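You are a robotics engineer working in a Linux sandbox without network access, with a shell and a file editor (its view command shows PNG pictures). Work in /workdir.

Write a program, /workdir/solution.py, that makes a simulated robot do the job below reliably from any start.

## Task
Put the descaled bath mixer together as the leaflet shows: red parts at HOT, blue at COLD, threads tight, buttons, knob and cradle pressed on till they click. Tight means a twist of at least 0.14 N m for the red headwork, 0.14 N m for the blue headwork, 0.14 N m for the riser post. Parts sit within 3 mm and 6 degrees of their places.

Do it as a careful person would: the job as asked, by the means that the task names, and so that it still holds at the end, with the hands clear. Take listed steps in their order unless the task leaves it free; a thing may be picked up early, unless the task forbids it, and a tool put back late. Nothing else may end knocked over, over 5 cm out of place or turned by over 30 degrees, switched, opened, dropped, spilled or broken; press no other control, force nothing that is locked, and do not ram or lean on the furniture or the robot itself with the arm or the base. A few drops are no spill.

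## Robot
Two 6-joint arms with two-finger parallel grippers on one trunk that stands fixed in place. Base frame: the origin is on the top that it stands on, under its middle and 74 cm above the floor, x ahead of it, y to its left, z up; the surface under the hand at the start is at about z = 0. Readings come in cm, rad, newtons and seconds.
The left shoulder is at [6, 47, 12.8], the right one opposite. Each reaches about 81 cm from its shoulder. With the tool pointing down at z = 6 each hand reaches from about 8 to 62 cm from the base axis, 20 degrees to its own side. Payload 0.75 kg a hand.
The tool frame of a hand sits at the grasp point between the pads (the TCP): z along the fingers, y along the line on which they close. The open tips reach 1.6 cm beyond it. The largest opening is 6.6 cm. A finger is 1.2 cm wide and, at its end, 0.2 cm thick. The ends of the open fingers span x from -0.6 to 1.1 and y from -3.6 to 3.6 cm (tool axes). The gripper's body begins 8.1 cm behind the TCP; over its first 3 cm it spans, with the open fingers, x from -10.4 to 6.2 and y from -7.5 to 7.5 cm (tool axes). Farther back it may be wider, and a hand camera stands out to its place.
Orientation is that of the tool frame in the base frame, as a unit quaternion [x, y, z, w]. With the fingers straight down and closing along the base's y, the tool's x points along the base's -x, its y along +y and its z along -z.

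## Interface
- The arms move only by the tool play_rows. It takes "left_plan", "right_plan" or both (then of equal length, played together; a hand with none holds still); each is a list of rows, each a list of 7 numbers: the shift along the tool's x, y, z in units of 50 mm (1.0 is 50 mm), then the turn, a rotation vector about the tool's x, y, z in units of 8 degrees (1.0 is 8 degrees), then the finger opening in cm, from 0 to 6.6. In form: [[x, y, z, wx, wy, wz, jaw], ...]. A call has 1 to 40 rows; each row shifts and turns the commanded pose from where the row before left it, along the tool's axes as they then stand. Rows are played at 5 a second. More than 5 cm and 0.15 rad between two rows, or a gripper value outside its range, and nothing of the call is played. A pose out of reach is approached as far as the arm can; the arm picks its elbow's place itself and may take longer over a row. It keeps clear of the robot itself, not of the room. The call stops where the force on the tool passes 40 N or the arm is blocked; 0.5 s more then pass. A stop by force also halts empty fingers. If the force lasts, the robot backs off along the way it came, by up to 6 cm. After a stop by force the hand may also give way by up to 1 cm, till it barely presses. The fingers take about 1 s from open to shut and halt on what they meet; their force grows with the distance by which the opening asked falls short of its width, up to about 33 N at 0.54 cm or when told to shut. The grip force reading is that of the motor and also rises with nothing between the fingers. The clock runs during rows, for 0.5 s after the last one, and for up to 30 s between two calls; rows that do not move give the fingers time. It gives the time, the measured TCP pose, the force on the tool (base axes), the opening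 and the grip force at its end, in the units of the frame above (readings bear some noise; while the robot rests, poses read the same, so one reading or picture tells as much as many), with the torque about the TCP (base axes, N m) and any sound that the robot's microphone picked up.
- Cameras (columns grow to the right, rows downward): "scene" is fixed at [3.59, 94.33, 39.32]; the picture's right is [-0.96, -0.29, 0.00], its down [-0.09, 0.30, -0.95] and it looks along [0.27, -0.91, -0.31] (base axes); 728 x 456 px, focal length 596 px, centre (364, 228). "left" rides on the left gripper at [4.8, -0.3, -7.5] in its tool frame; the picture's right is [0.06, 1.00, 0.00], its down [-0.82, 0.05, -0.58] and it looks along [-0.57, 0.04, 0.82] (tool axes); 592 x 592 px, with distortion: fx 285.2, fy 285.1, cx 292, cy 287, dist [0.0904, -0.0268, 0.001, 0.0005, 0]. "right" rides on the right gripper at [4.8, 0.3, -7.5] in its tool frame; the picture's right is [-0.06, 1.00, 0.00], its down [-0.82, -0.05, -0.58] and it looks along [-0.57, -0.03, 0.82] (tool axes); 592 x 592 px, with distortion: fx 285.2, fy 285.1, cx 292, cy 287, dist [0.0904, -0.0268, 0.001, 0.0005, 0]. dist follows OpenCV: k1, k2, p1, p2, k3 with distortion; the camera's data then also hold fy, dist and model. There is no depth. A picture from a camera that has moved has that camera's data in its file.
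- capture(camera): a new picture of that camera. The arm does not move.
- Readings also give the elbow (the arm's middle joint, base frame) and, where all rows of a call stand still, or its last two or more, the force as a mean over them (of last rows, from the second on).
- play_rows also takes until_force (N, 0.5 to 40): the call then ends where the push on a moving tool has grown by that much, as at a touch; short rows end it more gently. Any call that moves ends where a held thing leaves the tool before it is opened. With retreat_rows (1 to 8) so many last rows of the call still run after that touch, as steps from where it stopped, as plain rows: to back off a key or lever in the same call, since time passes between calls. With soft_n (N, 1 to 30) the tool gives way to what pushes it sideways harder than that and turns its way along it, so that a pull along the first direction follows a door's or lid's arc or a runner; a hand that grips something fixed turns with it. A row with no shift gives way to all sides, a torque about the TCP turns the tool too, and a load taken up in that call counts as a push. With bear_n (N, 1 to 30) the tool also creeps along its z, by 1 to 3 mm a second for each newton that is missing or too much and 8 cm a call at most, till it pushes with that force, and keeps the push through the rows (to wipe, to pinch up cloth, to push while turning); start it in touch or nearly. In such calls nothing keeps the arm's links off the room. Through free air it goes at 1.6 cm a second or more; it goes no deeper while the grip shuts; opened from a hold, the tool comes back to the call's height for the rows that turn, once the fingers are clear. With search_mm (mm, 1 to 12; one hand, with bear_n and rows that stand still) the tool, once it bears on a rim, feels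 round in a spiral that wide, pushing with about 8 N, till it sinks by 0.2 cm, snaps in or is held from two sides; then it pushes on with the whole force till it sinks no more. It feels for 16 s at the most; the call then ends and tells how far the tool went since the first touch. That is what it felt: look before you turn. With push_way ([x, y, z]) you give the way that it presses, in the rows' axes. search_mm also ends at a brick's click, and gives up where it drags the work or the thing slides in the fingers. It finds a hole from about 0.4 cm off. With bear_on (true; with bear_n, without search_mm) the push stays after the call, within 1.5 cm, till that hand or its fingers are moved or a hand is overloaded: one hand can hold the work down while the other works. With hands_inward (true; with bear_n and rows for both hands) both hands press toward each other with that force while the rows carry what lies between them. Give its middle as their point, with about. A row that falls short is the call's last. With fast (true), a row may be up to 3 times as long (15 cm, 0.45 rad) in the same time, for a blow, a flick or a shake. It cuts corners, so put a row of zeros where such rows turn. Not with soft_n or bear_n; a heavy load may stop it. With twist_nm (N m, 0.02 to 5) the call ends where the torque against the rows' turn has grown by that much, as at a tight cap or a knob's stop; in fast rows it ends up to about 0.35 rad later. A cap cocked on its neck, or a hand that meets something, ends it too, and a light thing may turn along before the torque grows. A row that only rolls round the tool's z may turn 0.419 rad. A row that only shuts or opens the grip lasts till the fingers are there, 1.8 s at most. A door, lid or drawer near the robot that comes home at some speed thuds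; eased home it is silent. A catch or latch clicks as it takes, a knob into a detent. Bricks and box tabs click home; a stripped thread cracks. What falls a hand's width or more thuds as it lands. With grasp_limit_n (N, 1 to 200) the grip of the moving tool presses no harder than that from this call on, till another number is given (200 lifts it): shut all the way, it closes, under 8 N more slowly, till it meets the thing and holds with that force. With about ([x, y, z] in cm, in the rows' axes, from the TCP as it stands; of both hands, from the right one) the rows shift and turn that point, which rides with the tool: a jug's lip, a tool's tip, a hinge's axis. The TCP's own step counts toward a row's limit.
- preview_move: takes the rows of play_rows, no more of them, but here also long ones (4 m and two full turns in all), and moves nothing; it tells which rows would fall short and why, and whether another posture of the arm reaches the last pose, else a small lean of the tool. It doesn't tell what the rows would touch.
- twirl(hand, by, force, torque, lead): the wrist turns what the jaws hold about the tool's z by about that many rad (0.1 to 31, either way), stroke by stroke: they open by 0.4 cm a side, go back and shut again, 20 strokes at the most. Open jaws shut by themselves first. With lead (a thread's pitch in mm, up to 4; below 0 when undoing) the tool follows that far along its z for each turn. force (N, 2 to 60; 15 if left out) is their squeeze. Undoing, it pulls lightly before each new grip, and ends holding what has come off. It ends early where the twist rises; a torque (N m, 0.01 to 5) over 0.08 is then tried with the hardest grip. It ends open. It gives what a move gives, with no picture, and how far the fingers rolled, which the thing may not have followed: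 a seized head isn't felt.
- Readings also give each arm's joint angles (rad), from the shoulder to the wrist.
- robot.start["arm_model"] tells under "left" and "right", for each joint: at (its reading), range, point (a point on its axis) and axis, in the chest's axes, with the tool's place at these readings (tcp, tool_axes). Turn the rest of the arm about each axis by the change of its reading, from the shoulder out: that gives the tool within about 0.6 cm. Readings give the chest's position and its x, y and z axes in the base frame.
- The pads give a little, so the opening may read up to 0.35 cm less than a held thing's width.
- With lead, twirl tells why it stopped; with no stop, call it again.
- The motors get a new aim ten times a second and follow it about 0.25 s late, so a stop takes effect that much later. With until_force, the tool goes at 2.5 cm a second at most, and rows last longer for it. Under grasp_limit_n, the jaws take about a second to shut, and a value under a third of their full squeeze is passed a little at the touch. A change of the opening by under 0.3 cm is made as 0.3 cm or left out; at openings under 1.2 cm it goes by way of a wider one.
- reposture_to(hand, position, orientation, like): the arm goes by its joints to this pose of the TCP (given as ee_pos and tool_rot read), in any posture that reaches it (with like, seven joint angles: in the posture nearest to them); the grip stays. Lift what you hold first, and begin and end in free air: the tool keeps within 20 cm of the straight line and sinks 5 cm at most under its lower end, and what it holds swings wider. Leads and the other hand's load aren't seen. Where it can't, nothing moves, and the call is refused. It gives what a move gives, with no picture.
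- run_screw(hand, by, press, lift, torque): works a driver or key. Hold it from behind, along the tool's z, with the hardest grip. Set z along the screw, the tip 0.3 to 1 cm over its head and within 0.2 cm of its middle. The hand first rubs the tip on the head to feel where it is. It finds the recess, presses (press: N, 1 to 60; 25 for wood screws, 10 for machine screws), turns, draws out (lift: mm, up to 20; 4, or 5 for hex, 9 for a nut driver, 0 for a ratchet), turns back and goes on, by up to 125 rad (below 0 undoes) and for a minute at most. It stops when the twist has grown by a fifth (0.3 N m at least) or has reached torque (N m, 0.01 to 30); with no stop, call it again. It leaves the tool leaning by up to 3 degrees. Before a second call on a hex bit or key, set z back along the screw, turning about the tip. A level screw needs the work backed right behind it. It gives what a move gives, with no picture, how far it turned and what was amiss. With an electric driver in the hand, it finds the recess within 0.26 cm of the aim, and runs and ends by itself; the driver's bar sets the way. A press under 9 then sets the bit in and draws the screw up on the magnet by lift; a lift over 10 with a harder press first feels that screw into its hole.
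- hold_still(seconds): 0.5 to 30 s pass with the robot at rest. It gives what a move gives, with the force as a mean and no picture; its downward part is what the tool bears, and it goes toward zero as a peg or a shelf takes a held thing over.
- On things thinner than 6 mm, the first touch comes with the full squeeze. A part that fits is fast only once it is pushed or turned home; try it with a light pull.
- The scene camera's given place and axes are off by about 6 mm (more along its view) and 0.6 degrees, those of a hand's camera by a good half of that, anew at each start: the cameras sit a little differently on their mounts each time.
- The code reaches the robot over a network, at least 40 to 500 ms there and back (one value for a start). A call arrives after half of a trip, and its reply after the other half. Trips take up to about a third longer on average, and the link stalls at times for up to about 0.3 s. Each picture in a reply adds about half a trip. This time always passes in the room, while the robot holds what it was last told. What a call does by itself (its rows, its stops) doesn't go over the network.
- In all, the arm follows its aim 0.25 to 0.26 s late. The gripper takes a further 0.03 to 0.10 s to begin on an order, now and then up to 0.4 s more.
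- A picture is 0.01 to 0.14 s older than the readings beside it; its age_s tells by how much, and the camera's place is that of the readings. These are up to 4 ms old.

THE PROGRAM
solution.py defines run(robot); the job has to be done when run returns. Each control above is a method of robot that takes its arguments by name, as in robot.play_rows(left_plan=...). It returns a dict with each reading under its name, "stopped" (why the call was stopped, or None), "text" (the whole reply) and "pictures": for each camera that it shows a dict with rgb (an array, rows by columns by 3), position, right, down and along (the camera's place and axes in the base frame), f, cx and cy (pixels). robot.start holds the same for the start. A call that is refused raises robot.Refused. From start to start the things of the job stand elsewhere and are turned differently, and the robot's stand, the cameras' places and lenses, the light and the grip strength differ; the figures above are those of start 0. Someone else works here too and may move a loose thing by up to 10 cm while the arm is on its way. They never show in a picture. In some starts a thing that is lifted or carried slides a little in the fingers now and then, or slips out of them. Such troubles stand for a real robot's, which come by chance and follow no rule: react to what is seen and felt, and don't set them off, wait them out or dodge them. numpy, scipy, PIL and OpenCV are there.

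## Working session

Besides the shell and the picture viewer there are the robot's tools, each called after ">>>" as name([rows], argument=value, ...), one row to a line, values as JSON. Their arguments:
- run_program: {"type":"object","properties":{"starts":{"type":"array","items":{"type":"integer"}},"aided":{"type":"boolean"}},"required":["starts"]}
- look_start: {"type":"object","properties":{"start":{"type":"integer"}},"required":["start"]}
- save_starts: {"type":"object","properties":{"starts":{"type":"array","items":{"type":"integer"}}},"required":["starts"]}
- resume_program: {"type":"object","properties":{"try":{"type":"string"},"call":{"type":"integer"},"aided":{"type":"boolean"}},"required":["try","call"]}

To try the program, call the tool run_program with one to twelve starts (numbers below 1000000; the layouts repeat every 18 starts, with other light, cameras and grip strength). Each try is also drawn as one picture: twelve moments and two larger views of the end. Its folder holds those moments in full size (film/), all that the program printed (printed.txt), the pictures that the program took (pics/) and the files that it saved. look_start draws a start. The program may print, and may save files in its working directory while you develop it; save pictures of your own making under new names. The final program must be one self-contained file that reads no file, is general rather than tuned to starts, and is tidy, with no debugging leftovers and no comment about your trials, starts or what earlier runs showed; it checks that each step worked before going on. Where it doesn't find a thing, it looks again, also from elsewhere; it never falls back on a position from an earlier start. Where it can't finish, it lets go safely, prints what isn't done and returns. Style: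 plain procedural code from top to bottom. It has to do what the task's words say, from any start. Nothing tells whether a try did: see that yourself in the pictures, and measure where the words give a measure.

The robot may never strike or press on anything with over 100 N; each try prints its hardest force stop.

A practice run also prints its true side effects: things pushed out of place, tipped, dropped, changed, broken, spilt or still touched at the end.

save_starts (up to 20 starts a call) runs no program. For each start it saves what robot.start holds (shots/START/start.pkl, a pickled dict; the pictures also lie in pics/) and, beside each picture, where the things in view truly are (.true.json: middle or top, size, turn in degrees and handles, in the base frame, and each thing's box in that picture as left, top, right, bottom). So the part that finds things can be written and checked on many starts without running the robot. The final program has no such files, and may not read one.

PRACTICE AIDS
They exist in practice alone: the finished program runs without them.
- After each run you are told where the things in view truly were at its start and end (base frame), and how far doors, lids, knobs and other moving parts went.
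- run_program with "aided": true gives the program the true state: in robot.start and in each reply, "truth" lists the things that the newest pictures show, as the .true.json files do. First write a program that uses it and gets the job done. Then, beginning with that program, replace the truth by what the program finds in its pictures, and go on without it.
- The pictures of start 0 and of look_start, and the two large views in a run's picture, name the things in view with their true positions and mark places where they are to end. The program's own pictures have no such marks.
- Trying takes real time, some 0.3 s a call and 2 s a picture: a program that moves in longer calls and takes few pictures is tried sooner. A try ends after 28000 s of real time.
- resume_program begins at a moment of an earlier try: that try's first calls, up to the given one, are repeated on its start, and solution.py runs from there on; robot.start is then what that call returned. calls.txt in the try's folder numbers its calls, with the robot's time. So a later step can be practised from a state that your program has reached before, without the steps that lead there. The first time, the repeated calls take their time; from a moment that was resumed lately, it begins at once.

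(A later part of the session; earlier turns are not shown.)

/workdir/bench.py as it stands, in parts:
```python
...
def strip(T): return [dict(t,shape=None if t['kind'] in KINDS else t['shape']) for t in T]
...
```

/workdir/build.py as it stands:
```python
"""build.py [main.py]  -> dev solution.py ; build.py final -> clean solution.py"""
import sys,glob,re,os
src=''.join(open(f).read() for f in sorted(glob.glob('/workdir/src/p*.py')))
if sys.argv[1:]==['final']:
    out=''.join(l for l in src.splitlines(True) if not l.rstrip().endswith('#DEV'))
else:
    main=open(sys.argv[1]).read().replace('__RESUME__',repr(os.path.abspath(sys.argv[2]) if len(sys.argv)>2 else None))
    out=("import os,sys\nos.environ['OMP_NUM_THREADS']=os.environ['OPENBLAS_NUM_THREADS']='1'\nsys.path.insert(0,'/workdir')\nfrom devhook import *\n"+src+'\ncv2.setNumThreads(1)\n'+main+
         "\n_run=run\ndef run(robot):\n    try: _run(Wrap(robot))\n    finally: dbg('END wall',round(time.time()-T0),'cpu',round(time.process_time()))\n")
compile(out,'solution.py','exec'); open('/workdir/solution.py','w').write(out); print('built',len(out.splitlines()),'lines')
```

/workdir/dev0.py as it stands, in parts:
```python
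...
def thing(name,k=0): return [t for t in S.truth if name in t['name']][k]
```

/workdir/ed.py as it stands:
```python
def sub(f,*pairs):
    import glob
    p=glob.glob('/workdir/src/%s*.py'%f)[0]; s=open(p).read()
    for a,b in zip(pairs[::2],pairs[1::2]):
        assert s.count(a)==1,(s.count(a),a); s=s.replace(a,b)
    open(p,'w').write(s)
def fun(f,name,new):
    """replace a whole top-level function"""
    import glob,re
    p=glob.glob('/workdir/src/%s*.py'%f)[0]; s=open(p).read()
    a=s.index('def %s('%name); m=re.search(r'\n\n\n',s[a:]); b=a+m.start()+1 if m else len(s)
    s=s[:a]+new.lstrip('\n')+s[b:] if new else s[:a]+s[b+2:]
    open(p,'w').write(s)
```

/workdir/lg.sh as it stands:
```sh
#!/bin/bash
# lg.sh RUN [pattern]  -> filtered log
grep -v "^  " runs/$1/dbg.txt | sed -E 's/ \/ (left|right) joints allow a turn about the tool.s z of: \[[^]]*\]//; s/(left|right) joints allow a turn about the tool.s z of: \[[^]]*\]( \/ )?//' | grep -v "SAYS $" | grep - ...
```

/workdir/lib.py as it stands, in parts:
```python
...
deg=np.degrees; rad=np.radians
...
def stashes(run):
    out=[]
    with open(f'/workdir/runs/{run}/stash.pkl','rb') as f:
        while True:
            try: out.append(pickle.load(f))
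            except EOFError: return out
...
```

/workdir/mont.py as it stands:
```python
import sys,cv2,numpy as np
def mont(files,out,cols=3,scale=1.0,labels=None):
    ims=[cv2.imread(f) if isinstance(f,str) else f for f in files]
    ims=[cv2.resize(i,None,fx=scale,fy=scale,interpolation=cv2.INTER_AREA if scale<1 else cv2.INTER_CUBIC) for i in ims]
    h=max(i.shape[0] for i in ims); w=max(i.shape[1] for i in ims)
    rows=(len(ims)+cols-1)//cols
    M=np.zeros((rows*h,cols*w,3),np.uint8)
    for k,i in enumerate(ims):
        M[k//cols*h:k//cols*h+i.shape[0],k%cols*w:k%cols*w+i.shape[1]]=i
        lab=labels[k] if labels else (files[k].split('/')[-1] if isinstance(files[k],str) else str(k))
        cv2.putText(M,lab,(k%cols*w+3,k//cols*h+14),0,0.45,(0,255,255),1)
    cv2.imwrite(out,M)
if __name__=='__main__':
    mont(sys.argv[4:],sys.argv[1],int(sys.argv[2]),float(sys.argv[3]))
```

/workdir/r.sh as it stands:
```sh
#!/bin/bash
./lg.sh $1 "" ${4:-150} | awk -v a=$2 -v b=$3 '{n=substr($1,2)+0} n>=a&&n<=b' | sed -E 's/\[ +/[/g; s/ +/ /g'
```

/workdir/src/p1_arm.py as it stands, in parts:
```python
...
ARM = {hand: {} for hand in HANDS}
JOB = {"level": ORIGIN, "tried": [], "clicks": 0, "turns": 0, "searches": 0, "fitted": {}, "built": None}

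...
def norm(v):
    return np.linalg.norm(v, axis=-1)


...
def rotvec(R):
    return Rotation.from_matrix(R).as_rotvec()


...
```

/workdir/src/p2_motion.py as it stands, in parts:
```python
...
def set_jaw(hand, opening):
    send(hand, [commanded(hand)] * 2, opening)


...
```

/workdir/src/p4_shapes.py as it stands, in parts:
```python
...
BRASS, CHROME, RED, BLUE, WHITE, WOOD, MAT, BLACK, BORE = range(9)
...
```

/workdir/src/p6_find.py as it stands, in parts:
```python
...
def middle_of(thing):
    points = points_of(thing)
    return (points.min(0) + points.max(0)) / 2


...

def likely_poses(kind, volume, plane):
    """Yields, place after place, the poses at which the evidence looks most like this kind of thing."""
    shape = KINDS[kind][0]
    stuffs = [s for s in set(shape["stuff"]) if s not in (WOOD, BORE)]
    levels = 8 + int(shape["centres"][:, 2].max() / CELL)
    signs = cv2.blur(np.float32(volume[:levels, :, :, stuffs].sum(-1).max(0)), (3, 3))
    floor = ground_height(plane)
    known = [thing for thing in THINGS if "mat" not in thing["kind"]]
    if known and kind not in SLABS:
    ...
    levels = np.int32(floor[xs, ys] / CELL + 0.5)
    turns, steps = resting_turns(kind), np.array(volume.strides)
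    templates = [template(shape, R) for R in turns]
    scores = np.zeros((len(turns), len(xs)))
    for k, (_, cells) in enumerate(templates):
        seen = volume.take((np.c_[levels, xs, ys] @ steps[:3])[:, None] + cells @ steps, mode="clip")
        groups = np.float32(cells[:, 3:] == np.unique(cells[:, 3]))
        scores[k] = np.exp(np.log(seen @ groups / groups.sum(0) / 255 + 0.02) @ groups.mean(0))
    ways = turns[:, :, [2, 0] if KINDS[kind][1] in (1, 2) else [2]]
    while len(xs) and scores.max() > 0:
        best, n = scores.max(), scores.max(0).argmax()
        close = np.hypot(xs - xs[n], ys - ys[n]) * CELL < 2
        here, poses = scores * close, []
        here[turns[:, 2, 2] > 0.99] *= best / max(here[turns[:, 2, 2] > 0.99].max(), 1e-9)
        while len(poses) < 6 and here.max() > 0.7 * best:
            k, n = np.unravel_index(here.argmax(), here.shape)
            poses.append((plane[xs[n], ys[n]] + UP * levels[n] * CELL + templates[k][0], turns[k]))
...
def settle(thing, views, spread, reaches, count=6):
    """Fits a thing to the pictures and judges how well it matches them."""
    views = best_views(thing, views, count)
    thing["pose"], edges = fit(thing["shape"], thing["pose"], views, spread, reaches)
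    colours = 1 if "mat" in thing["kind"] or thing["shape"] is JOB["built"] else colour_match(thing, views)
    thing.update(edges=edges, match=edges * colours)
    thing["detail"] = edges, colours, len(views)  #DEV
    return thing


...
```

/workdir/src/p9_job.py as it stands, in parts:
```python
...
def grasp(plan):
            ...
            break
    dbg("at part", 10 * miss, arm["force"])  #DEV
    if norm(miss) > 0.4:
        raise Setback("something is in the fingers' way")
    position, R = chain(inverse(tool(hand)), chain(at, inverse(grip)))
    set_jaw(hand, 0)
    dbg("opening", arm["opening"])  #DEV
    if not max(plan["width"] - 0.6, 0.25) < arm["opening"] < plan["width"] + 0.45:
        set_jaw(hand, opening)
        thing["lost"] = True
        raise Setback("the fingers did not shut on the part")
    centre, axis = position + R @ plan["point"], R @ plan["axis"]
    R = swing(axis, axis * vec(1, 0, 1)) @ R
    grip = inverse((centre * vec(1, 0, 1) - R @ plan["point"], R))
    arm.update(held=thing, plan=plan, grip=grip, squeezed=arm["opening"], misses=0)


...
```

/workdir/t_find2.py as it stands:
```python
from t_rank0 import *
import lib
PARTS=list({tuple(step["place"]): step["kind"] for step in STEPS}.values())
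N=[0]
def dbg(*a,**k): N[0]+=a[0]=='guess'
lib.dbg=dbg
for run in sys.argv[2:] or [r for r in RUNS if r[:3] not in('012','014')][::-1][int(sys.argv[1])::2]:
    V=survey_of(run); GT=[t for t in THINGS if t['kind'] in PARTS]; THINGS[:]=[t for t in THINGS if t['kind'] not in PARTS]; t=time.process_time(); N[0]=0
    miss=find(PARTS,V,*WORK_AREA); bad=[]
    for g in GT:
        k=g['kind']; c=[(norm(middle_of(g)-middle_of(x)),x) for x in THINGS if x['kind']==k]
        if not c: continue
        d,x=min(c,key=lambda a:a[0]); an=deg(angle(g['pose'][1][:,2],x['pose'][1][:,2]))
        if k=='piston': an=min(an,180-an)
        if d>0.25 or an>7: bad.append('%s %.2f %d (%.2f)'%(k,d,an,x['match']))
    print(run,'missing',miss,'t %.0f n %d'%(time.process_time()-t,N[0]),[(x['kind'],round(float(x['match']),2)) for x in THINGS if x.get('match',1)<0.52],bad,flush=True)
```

View /workdir/v/a.png

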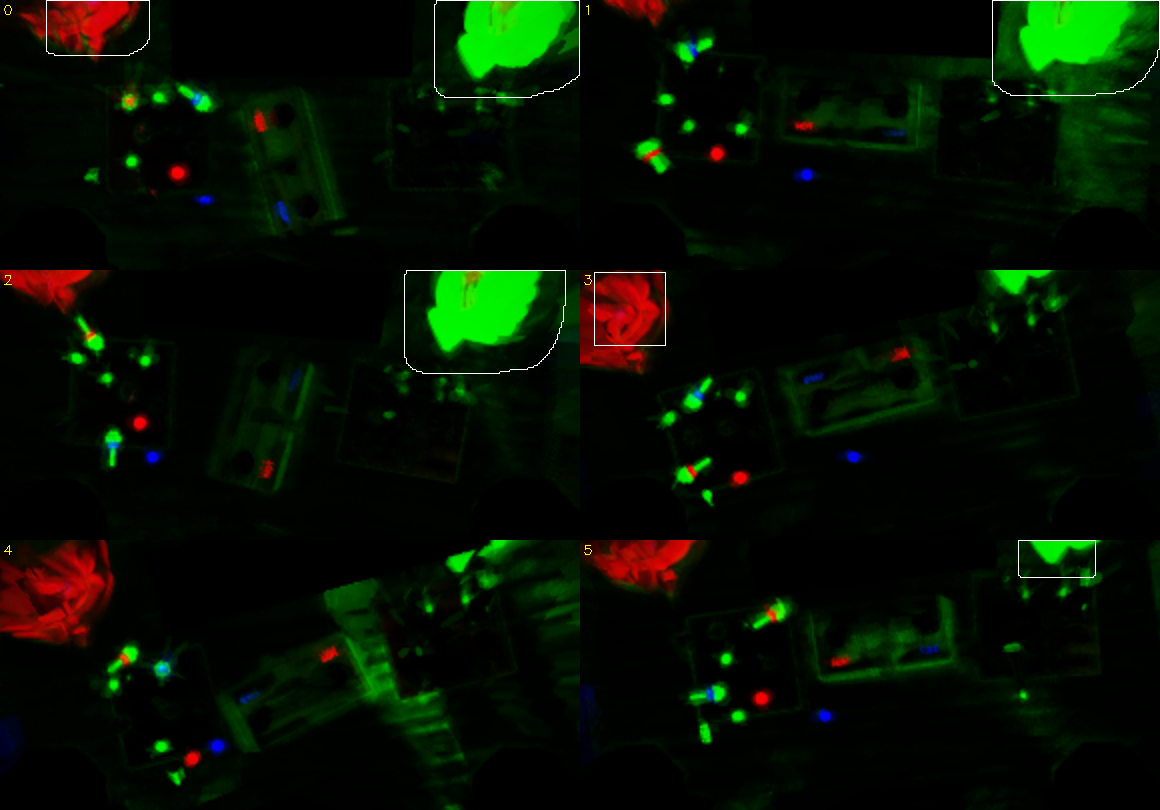

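```bash
cd /workdir && cat > e1.py <<'EOF'
from ed import *
sub('p6','''def likely_poses(kind, volume, plane):''','''def cloth_cells(volume):
    """The cells in and round patches of a vivid colour that are wider than any part."""
    vivid = cv2.blur(volume[:8, :, :, [BRASS, RED, BLUE]].max((0, 3)), (13, 13))
    return cv2.dilate(vivid, np.ones((25, 25), np.uint8)) > 215


def likely_poses(kind, volume, plane):''','''    ways = turns[:, :, [2, 0] if''','''    scores[:, cloth_cells(volume)[xs, ys]] *= 0.2
    ways = turns[:, :, [2, 0] if''',
'''    """Fits a thing to the pictures and judges how well it matches them."""''',
'''    """Fits a thing to the pictures and judges how well it matches them; less so where the fingers found nothing."""''',
'''    thing.update(edges=edges, match=edges * colours)''',
'''    misses = sum(kind == thing["kind"] and norm(spot - middle_of(thing)) < 2 for kind, spot in JOB["empty"])
    thing.update(edges=edges, match=edges * colours * 0.87 ** misses)''')
sub('p1','''"tried": [], "clicks"''','''"tried": [], "empty": [], "clicks"''')
sub('p9','''        set_jaw(hand, opening)
        thing["lost"] = True
''','''        JOB["empty"] += [(thing["kind"], middle_of(thing))] * (arm["opening"] <= 0.25)
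        set_jaw(hand, opening)
        thing["lost"] = True
''')
EOF
python3 e1.py; R=$(ls runs | grep "^029"); (python3 t_find2.py $(echo $R | cut -d' ' -f1-6) > o0.txt 2>&1 &) ; python3 t_find2.py $(echo $R | cut -d' ' -f7-12) > o1.txt 2>&1; sleep 15; cat o0.txt o1.txt | cut -c1-250; grep -h -B3 -A3 "did not shut" runs/0{18,22,29}*/dbg.txt | grep -v "^  " | grep "opening\|FOUND" | grep -v "43\.[0-9]* -38" | cut -c1-120 | uniq -f2 | head -40
```

```text
029_start251 missing [] t 8 n 34 [] []
029_start252 missing [] t 41 n 212 [('shroud', 0.49)] []
029_start253 missing [] t 8 n 32 [] []
029_start257 missing [] t 16 n 54 [] []
029_start258 missing [] t 14 n 40 [] ['jumper 71.98 7 (0.73)']
029_start259 missing [] t 16 n 50 [] []
029_start260 missing [] t 9 n 32 [] ['piston 5.07 1 (0.73)']
029_start261 missing [] t 9 n 32 [] []
[44 110s] opening 0
[145 439s] opening 0.21
[162 485s] opening 0
```

```bash
cd /workdir && ./r.sh 029_start250 255 283 170; echo; ./r.sh 029_start250 548 572 170; echo; ./r.sh 029_start255 120 139 170
```

```text
[255 560s] TRUE seated red headwork [-9.01 0.06 7.7 ] tilt 0 yaw -134 mixer [32.2, -1.0, 4.6] -126
[255 560s] mixer [-1.15 1.7 -0.22 0.13 -0.01 0.08] 0.616
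[255 560s] part red headwork [0.01 0.05 -0.08 -0.05 -0.43 1.24] [0.69 1. 1. ]
[255 560s] DONE 4 None
[255 560s] PLAN blue headwork 1.46 blue headwork direct left (1, 0, 70) [33.34 22.89 2.11]
[257 568s] part blue headwork [1.51 -0.38 0.33 0.17 -1.52 0.61] [0.7 1. 1. ]
[257 568s] TRUE take blue headwork [-20.07 -14.66 -1.3 ] tilt 90 yaw -42 mixer [32.2, -1.0, 4.6] -126
[260 572s] at part [0.92 -1.33 0.53] [2.3 -3.3 -1.3]
[261 574s] opening 2.9
[265 585s] held [-1.78 -0.04 -0.78 -0.35 -0.5 0.33] [0.61 0.57 85.95] [27]
[265 585s] mixer [0.53 -0.04 -1.05 -0.14 -0.18 0.51] 0.623
[266 587s] bring 2.55 [0.39 0.01 -2.28] [-1.3 5.8 -0.2]
[267 587s] held [0.05 0. -0.13 0.34 -0.01 -0.04] [0.64 0.58 85.68] [4]
[267 587s] mixer [0.03 -0.12 0.28 0.2 -0.1 -0.26] 0.589
[268 589s] bring 1.98 [0.57 -2.24 3.11] [0. -7.2 -2. ]
[269 590s] bring 1.98 [0.52 -0.05 0.74] [0.7 -6.2 -2. ]
[270 592s] bring 1.18 [0.37 0.45 -1.96] [-0.6 1. 1.3]
[271 593s] stopped stopped in row 3 (left hand): the force on the tool passed its limit at 40 N (the readings are from after the stop); the commanded pose is now the meas
[271 593s] SETBACK stopped in row 3 (left hand): the force on the tool passed its limit at 40 N (the readings are from after the stop); the commanded pose is now the meas
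[272 595s] REPLAN 2.6 True
[274 597s] held [-4.21 0.01 -1.87 -0.74 -3.34 0.39] [0.48 0.46 80.25] [13]
[274 597s] mixer [-0.36 0.11 0.34 -0.61 0.03 -0.4 ] 0.611
[275 599s] bring 2.55 [-0.72 0.24 -2.47] [-0.3 6. 0.8]
[276 599s] held [-0.88 -0.54 0.8 -3.38 -3.69 1.62] [0.5 0.47 80.72] [27]
[276 599s] mixer [-0.47 0.88 0.52 0.3 -0.36 0.04] 0.584
[277 601s] bring 1.98 [0.43 0.03 -0.41] [-0.1 6.1 0.6]
[278 602s] bring 1.18 [0.56 -0.62 1.64] [0.3 -0.4 -0.4]
[279 604s] bring 0.44 [0.89 -0.18 0.74] [-0.5 0.8 1.8]
[280 605s] bring -0.30 [0.83 -0.82 2.05] [0.4 0.9 1.5]

[549 1091s] held [1.35 0.2 -1.19 -0.13 1.85 0.35] [0.5 0.5 56.38] [0]
[549 1091s] mixer [-0.25 -0.53 1.08 -0.28 0.35 0.4 ] 0.625
[550 1094s] bring 2.60 [2.05 0.54 1.57] [4.7 6.7 0.8]
[551 1094s] held [-0.03 0.08 -0.19 -0.04 -0.02 0.17] [0.58 0.58 56.51] [0]
[551 1094s] mixer [0.41 0.07 -0.25 0.26 0.04 -0.21] 0.599
[552 1096s] bring 1.10 [-0.63 -0.48 -1.15] [0.4 0.4 1. ]
[553 1097s] bring 0.30 [-0. 0.61 2.88] [0.2 1.2 2. ]
[554 1099s] bring -0.30 [0.51 1.1 3.19] [-0.7 0.6 11.6]
[558 1103s] TRUE seated riser [-0.07 0. 8.75] tilt 0 yaw 56 mixer [32.1, -1.0, 4.6] -126
[558 1103s] mixer [-0.54 -0.48 -0.1 -0.09 0.03 -0.06] 0.57
[558 1103s] part riser [0.08 0.18 0.8 0.41 0.08 -0.99] [0.55 0.73 1. ]
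[558 1103s] SETBACK the riser is not where it was
[566 1116s] mixer [1.51 -0.16 -0.21 0.11 -0.2 -0.37] 0.549
[566 1116s] mixer [-0.48 1.89 0.42 0.31 -0.49 0.36] 0.533
[566 1116s] mixer [0.03 -0.55 -0.27 -0.3 -0.11 -0.23] 0.53
[566 1116s] mixer [-1.12 0.77 -0.55 -0.02 0.07 0.14] 0.549
[566 1116s] AGAIN riser 4 [-0.22 0.05 -0.11] [0.62 1. 4. ]
[566 1116s] FOUND riser [33.4 -2.08 14.05] 0.481 0.621
[566 1116s] seat? [-0.01 0. -0.02] [0.48 -0. ]
[566 1116s] SCREW right 0.623 [-2.62 2.88]
[568 1128s] TRUE seated riser [-0.07 0. 8.75] tilt 0 yaw 56 mixer [32.1, -1.0, 4.6] -126
[568 1128s] mixer [0.66 -0.03 0.95 0.3 0.25 -0.14] 0.526
[568 1128s] part riser [-0.27 -0.22 -0.92 0.05 0.41 3.72] [0.6 0.81 1. ]
[572 1132s] mixer [-0.81 -1.32 -0.94 -0.69 0.42 0.07] 0.554

[120 239s] bring 0.54 [2.19 0.15 0.51] [-0.4 6.1 0. ]
[121 240s] bring 0.54 [0.68 -0.46 -0.09] [-1. 7.1 0. ]
[122 241s] bring -0.26 [0.35 -1.5 3.42] [1.5 -2.8 1.7]
[126 245s] TRUE seated red headwork [-9.01 0.01 8.3 ] tilt 0 yaw 46 mixer [35.4, 1.7, 4.6] 105
[126 245s] part red headwork [1.09 -0.45 -0. 0.11 -0.64 -22.13] [0.72 1. 1. ]
[126 245s] seat? [-0.09 -0.08 -0. ] [0.64 -0. ]
[126 245s] SCREW right 0.933 [-2.62 2.88]
[129 262s] TRUE seated red headwork [-9.01 0.01 8.3 ] tilt 0 yaw 46 mixer [35.4, 1.7, 4.6] 105
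[129 262s] mixer [3.85 -0.69 -2.15 0.82 -0.75 -0.61] 0.267
[129 262s] SETBACK the mixer is not where it was
[138 286s] AGAIN mixer 4 [0.28 0.08 -0.07] [0.24 1. 4. ]
[138 286s] FOUND mixer [34.51 1.47 5.19] 0.168 0.658
[138 286s] seat? [-0.1 -0.1 -0.01] [0.35 -0. ]
[138 286s] SCREW right 0.933 [-2.62 2.88]
```

```bash
cd /workdir && cat o0.txt | tail -2; ./r.sh 029_start255 0 146 150 | grep "mixer \[\|support\|level\|PLAN\|FOUND" | grep -v TRUE | head -40; python3 - <<'EOF'
from lib import *
for n,kind,k in stashes('029_start255'):
    if kind=='view' and k['tag']=='look' and 100<n<145:
        p=[p for a,p in k['things'] if a=='mixer'][0]; print(n,k['hand'],p[0],deg(rotvec(p[1])))
EOF
python3 mont.py v/a.png 3 1 runs/029_start255/s011[4-9]_mixer.jpg runs/029_start255/s0129_mixer.jpg
```

```text
029_start254 missing [] t 24 n 94 [] []
029_start255 missing [] t 8 n 32 [] []
[38 66s] support [199 92 207 142 113 85 108 276 178 96 91 125 133 93 71 86 197 221]
[38 66s] level 0.00182 0.00103 0.107 [0.01 0.03 -0.03 0.01 0.01 -0.02]
[38 66s] PLAN piston 0.621 piston direct left (1, 0, -10) [32.54 25.66 2.4 ]
[48 114s] mixer [-0.25 -0.43 -0.37 -0.07 0.05 -0.08] 0.672
[50 117s] mixer [0.2 -0.29 0.02 -0.05 -0.05 -0.02] 0.676
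[55 121s] mixer [0.21 -0.24 0.03 -0.06 0.03 0.01] 0.661
[64 132s] mixer [-0.18 0.13 0.21 -0.03 -0.1 -0.04] 0.662
[64 132s] PLAN jumper 1.46 jumper direct left (1, 0, 30) [28.2 39.83 2.3 ]
[72 164s] mixer [-1.3 1.62 -0.04 0.57 0.28 0.14] 0.69
[74 166s] mixer [0.22 -0.07 -0.12 -0.05 0.04 -0.03] 0.659
[82 175s] mixer [-0.12 0.1 0.23 -0.04 -0.07 -0.15] 0.65
[82 175s] PLAN jumper 1.96 jumper direct left (1, 0, 20) [12.57 32.37 1.61]
[91 195s] mixer [0.99 -1.19 -0.33 -0.19 -0.06 -0.06] 0.682
[93 198s] mixer [0.11 -0.42 0.38 -0.2 -0.13 0.1 ] 0.621
[102 209s] mixer [0.21 -0.15 0.17 0.02 0.14 0.03] 0.64
[102 209s] PLAN red headwork 1.43 red headwork direct left (1, 0, -70) [17.75 34.92 2.11]
[110 227s] mixer [0.62 -0.03 0.13 -0.1 -0.61 0.94] 0.539
[112 229s] mixer [-0.07 -0.52 0.06 0.03 0.12 0.24] 0.538
[119 237s] mixer [-15.69 -3.3 0.92 0.06 0.25 8.24] 0.629
[129 262s] mixer [3.85 -0.69 -2.15 0.82 -0.75 -0.61] 0.267
[138 286s] FOUND mixer [34.51 1.47 5.19] 0.168 0.658
[141 302s] mixer [0.48 -0.28 0.45 0.11 0.1 -0.04] 0.631
[145 306s] mixer [0.28 0.35 0.02 0.2 -0.09 0.05] 0.624
102 left [33.39  1.1   0.  ] [ -0.1    0.1  104.96]
104 left [33.41  1.08  0.02] [  0.04   0.18 104.99]
110 left [33.41  1.08  0.02] [  0.04   0.18 104.99]
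112 left [33.47  1.08  0.03] [ -0.59  -0.16 105.94]
117 left [33.47  1.03  0.04] [ -0.47  -0.11 106.18]
119 left [33.47  1.03  0.04] [ -0.47  -0.11 106.18]
126 left [31.9   0.7   0.13] [ -0.19  -0.02 114.46]
129 right [31.9   0.7   0.13] [ -0.19  -0.02 114.46]
132 left [31.9   0.7   0.13] [ -0.19  -0.02 114.46]
134 left [31.9   0.7   0.13] [ -0.19  -0.02 114.46]
136 left [31.9   0.7   0.13] [ -0.19  -0.02 114.46]
138 left [31.9   0.7   0.13] [ -0.19  -0.02 114.46]
141 right [33.36  1.16  0.  ] [  0.     0.   105.09]
```

View /workdir/v/a.png

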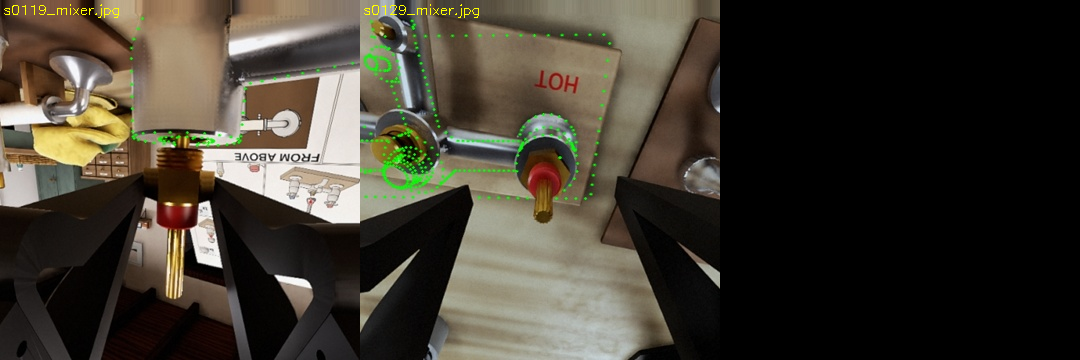

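```bash
cd /workdir && grep "\] mixer \[" runs/0{18,22,29}*/dbg.txt | python3 -c "
import sys,re
n=0;low=0
for l in sys.stdin:
    v=[float(x) for x in re.findall(r'-?\d+\.\d*',l.split('mixer [')[1])]; n+=1; low+=v[6]<0.5
    if max(map(abs,v[:3]))>7 or abs(v[5])>2: print(l.strip()[5:130])
print(n,low)"; ./r.sh 029_start252 436 520 150 | grep -v "bring\|mixer \[[-0-9]* \|mixer \[-\?[0-9.]* "
```

```text
022_start217/dbg.txt:[132 292s] mixer [ 2.21 -2.86 -0.63  0.02  0.7  -2.35] 0.602
022_start221/dbg.txt:[182 367s] mixer [ 1.18  0.16  0.44  0.02 -0.41 -2.34] 0.642
029_start255/dbg.txt:[119 237s] mixer [-15.69  -3.3    0.92   0.06   0.25   8.24] 0.629
2961 40
[441 955s] TRUE seated handle [-9.09 0.07 11.6 ] tilt 0 yaw 2 mixer [33.7, 4.1, 4.6] -94
[441 955s] part handle [-0.56 0.65 -0.57 2.54 2.89 0.75] [0.52 1. 1. ]
[441 955s] seat? [-0.06 -0.06 -0.06] [3.87 0.56]
[441 955s] DONE 8 None
[441 955s] PLAN handle 29.8 handle relay right (2, 0.35, -60) [14.09 0.57 1. ]
[444 968s] part handle [0.79 -4.95 0.38 -0.13 -1.06 0.59] [0.63 1. 1. ]
[444 968s] TRUE take handle [4.89 -22.01 0. ] tilt 0 yaw 48 mixer [33.7, 4.1, 4.6] -94
[446 972s] at part [0.33 -0.42 0.55] [0.4 0.7 1.6]
[447 973s] opening 1.03
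[451 985s] held [1.97 2.59 -14.41 -0.13 13.05 6.02] [0.43 0.31 93.73] [40]
[451 985s] SETBACK the part has moved in the fingers
[451 985s] REPLAN 23.6 False
[451 985s] travel right 2.07
[453 992s] held [-0.1 -0.25 -0.62 -0.71 1.2 -0.33] [0.52 0.52 95.84] [0]
[469 1023s] AGAIN handle 4 [0.63 -0.51 -4.5 ] [0.28 0.64 4. ]
[469 1023s] FOUND handle [15.86 -2.31 1.18] 180 0.645
[469 1023s] PLAN handle 31.4 handle relay right (2, 0.35, -60) [15.86 -2.31 1. ]
[471 1036s] part handle [-0.08 -1.54 0.04 0.01 -2.46 0.37] [0.62 1. 1. ]
[473 1040s] at part [-0.44 0.64 0.48] [1.6 -1.3 5. ]
[474 1041s] opening 1.04
[477 1052s] held [-0.32 0.15 -10.24 0.54 19.02 0.42] [0.44 0.37 95.57] [26]
[477 1052s] SETBACK the part has moved in the fingers
[478 1055s] REPLAN 22.3 False
[480 1062s] held [-0.2 0.34 -0.37 1.37 0.85 0.24] [0.68 0.68 98.7 ] [0]
[495 1098s] AGAIN handle 4 [-0.49 0.07 -4.17] [0.17 0.46 4. ]
[495 1098s] FOUND handle [10.17 0.36 0.97] 180 0.565
[495 1098s] PLAN handle 29.7 handle relay right (1, 0.35, 40) [10.17 0.36 1. ]
[498 1119s] part handle [-0.69 -3.97 0.65 -0.51 -1.27 -0.35] [0.58 1. 1. ]
[501 1124s] at part [-1.47 -1.44 0.59] [-1.9 -3.9 1.4]
[502 1125s] opening 1.03
[506 1137s] held [0.01 -1.48 -0.76 1.34 0.81 3.46] [0.55 0.55 17.11] [0]
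```

```bash
cd /workdir && diff -r old/src_027 src; grep -n "def sight_mixer" -A60 src/p8_see.py
```

```text
diff -r old/src_027/p1_arm.py src/p1_arm.py
21c21
< JOB = {"level": ORIGIN, "tried": [], "clicks": 0, "turns": 0, "searches": 0, "fitted": {}, "built": None}
---
> JOB = {"level": ORIGIN, "tried": [], "empty": [], "clicks": 0, "turns": 0, "searches": 0, "fitted": {}, "built": None}
diff -r old/src_027/p6_find.py src/p6_find.py
183a184,189
> def cloth_cells(volume):
>     """The cells in and round patches of a vivid colour that are wider than any part."""
>     vivid = cv2.blur(volume[:8, :, :, [BRASS, RED, BLUE]].max((0, 3)), (13, 13))
>     return cv2.dilate(vivid, np.ones((25, 25), np.uint8)) > 215
> 
> 
202a209
>     scores[:, cloth_cells(volume)[xs, ys]] *= 0.2
261c268
<     """Fits a thing to the pictures and judges how well it matches them."""
---
>     """Fits a thing to the pictures and judges how well it matches them; less so where the fingers found nothing."""
265c272,273
<     thing.update(edges=edges, match=edges * colours)
---
>     misses = sum(kind == thing["kind"] and norm(spot - middle_of(thing)) < 2 for kind, spot in JOB["empty"])
>     thing.update(edges=edges, match=edges * colours * 0.87 ** misses)
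diff -r old/src_027/p9_job.py src/p9_job.py
59a60
>         JOB["empty"] += [(thing["kind"], middle_of(thing))] * (arm["opening"] <= 0.25)
79:def sight_mixer(view, anew=True):
80-    """Fits the mixer to a picture; where it is not about where it was, it is looked for."""
81-    thing = mixer()
82-    view, before = behind(view, near(thing, 12)), thing["pose"]
83-    if len(outline_points(view, thing["shape"], before)[0]) < 40:
84-        return
85-    prior = (before[0] * vec(1, 1, 0), levelled(before[1])) if anew else before
86-    ahead = carry(view["camera"], 12 * UP)
87-    spread = spread_about(prior, ahead, vec(0.25, 0.25, 0.12, 0.004, 0.004, 0.01) * (1 if anew else 0.4))
88-    pose, edges = fit(thing["shape"], prior, [view], spread, (0.5, 0.2, 0.08) if anew else (0.25, 0.12, 0.08), shake=0.005)
89-    if edges < 0.5:
90-        spread = spread_about(prior, ahead, (1, 1, 0.12, 0.004, 0.004, 0.08))
91-        wide = fit(thing["shape"], prior, [view], spread, (1.5, 0.8, 0.4, 0.2, 0.08), shake=0.005)
92-        pose, edges = wide if wide[1] > edges + 0.05 else (pose, edges)
93-    dbg("mixer", gap(pose, before) * vec(10, 10, 10, 57, 57, 57), edges)  #DEV
94-    show(view, dict(thing, pose=pose), "mixer")  #DEV
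95-    if edges < (0.33 if thing.pop("just found", False) else 0.42):
96-        thing["lost"] = True
97-        raise Setback("the mixer is not where it was")
98-    thing["pose"] = pose
99-
100-
101-def sight_part(thing, view, guesses, spread):
102-    """Fits a loose part to a picture from each of these poses; where none suits, it is looked for."""
103-    view = behind(view, near(thing, 6))
104-    seen = likeliest(settle(dict(thing, pose=pose), [view], spread, (1.6 * spread[0], 0.2, 0.1)) for pose in guesses)
105-    dbg("part", thing["kind"], gap(seen["pose"], guesses[0]) * vec(10, 10, 10, 57, 57, 57), np.array(seen["detail"]))  #DEV
106-    show(view, seen, "part")  #DEV
107-    if max(seen["match"], seen["edges"] - 0.2) < (0.3 if thing.pop("just found", False) else 0.41):
108-        thing["lost"] = True
109-        raise Setback(f"the {thing['kind']} is not where it was")
110-    thing["pose"] = seen["pose"]
111-
112-
113-def sight_loose(thing, view):
114-    tilt = 0.01 if set_on_ground(thing) else min(0.06, 0.25 / size_of(thing))
115-    sight_part(thing, view, [thing["pose"]], [0.3, 0.3, 0.08, tilt, tilt, 0.1])
116-
117-
118-def look_from(hand, choices):
119-    """Takes a picture from the first of each list of tool poses that the arm reaches with room to spare."""
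120-    work_with(hand)
121-    views, tree, held = [], solid(all_but(ARM[hand]["held"])), ARM[hand]["held"]
122-    for poses in choices:
123-        for lift, pose in product((0, 4, 8, -3), poses):
124-            pose = shifted(pose, lift * UP)
125-            if strain(hand, pose) < np.inf and crowding([pose, shifted(pose, (-9 if held else -3) * UP)], OPEN, tree) < 0.1:
126-                travel(hand, pose, None if held else OPEN)
127-                views.append(look(hand))
128-                if held:
129-                    sight_held(hand, views[-1])
130-                break
131-    return views
132-
133-
134-def free_hands():
135-    """The hands that can look round: the one that holds a part, or else both."""
136-    return [hand for hand in HANDS if ARM[hand]["held"]] or HANDS
137-
138-
139-def look_round(spot):
```

```bash
cd /workdir && python3 build.py final && python3 lint.py | grep -v shadows; wc -l solution.py; awk '{ if (length($0) > 130) print FILENAME": "FNR": "length($0) }' solution.py | head; cp solution.py old/final_030.py; rm -rf old/src_030; cp -r src old/src_030; diff old/final_027.py solution.py; sed -n 40,75p src/p9_job.py
```

```text
built 2381 lines
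unused top: ['run']
long []
2381 solution.py
21c21
< JOB = {"level": ORIGIN, "tried": [], "clicks": 0, "turns": 0, "searches": 0, "fitted": {}, "built": None}
---
> JOB = {"level": ORIGIN, "tried": [], "empty": [], "clicks": 0, "turns": 0, "searches": 0, "fitted": {}, "built": None}
1119a1120,1125
> def cloth_cells(volume):
>     """The cells in and round patches of a vivid colour that are wider than any part."""
>     vivid = cv2.blur(volume[:8, :, :, [BRASS, RED, BLUE]].max((0, 3)), (13, 13))
>     return cv2.dilate(vivid, np.ones((25, 25), np.uint8)) > 215
> 
> 
1138a1145
>     scores[:, cloth_cells(volume)[xs, ys]] *= 0.2
1196c1203
<     """Fits a thing to the pictures and judges how well it matches them."""
---
>     """Fits a thing to the pictures and judges how well it matches them; less so where the fingers found nothing."""
1200c1207,1208
<     thing.update(edges=edges, match=edges * colours)
---
>     misses = sum(kind == thing["kind"] and norm(spot - middle_of(thing)) < 2 for kind, spot in JOB["empty"])
>     thing.update(edges=edges, match=edges * colours * 0.87 ** misses)
1926a1935
>         JOB["empty"] += [(thing["kind"], middle_of(thing))] * (arm["opening"] <= 0.25)
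    arm, opening = ARM[hand], plan["width"] + plan["spare"]
    JOB["tried"].append(plan["at"])
    work_with(hand)
    travel(hand, backed_off(plan["at"], 5), OPEN)
    on_thing = chain(inverse(thing["pose"]), plan["at"])
    sight_loose(thing, look(hand))
    tell(None, thing, "take")  #DEV
    at = chain(thing["pose"], on_thing)
    slide(hand, backed_off(at, 2.5), jaw=opening, rest=2)
    for enough in (0.15, 0.25, 0.4):
        miss = slide(hand, at, free=False)
        if norm(miss) < enough or miss[2] > 0.7:
            break
    dbg("at part", 10 * miss, arm["force"])  #DEV
    if norm(miss) > 0.4:
        raise Setback("something is in the fingers' way")
    position, R = chain(inverse(tool(hand)), chain(at, inverse(grip)))
    set_jaw(hand, 0)
    dbg("opening", arm["opening"])  #DEV
    if not max(plan["width"] - 0.6, 0.25) < arm["opening"] < plan["width"] + 0.45:
        JOB["empty"] += [(thing["kind"], middle_of(thing))] * (arm["opening"] <= 0.25)
        set_jaw(hand, opening)
        thing["lost"] = True
        raise Setback("the fingers did not shut on the part")
    centre, axis = position + R @ plan["point"], R @ plan["axis"]
    R = swing(axis, axis * vec(1, 0, 1)) @ R
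    grip = inverse((centre * vec(1, 0, 1) - R @ plan["point"], R))
    arm.update(held=thing, plan=plan, grip=grip, squeezed=arm["opening"], misses=0)


def shove(thing):
    """Pushes a part that cannot be taken where it lies toward open ground."""
    plan = shoving_plan(thing) if points_of(thing)[:, 2].min() < BOARD_TOP + 0.5 else cheapest([])
    dbg("SHOVE", thing["kind"], plan["cost"], *([plan["hand"], plan["path"][0][0], plan["path"][-1][0], plan["path"][0][1][:, 2]] if "path" in plan else []))  #DEV
    if plan["cost"] == np.inf:
        raise Setback(f"there is no way to take the {thing['kind']}")
```

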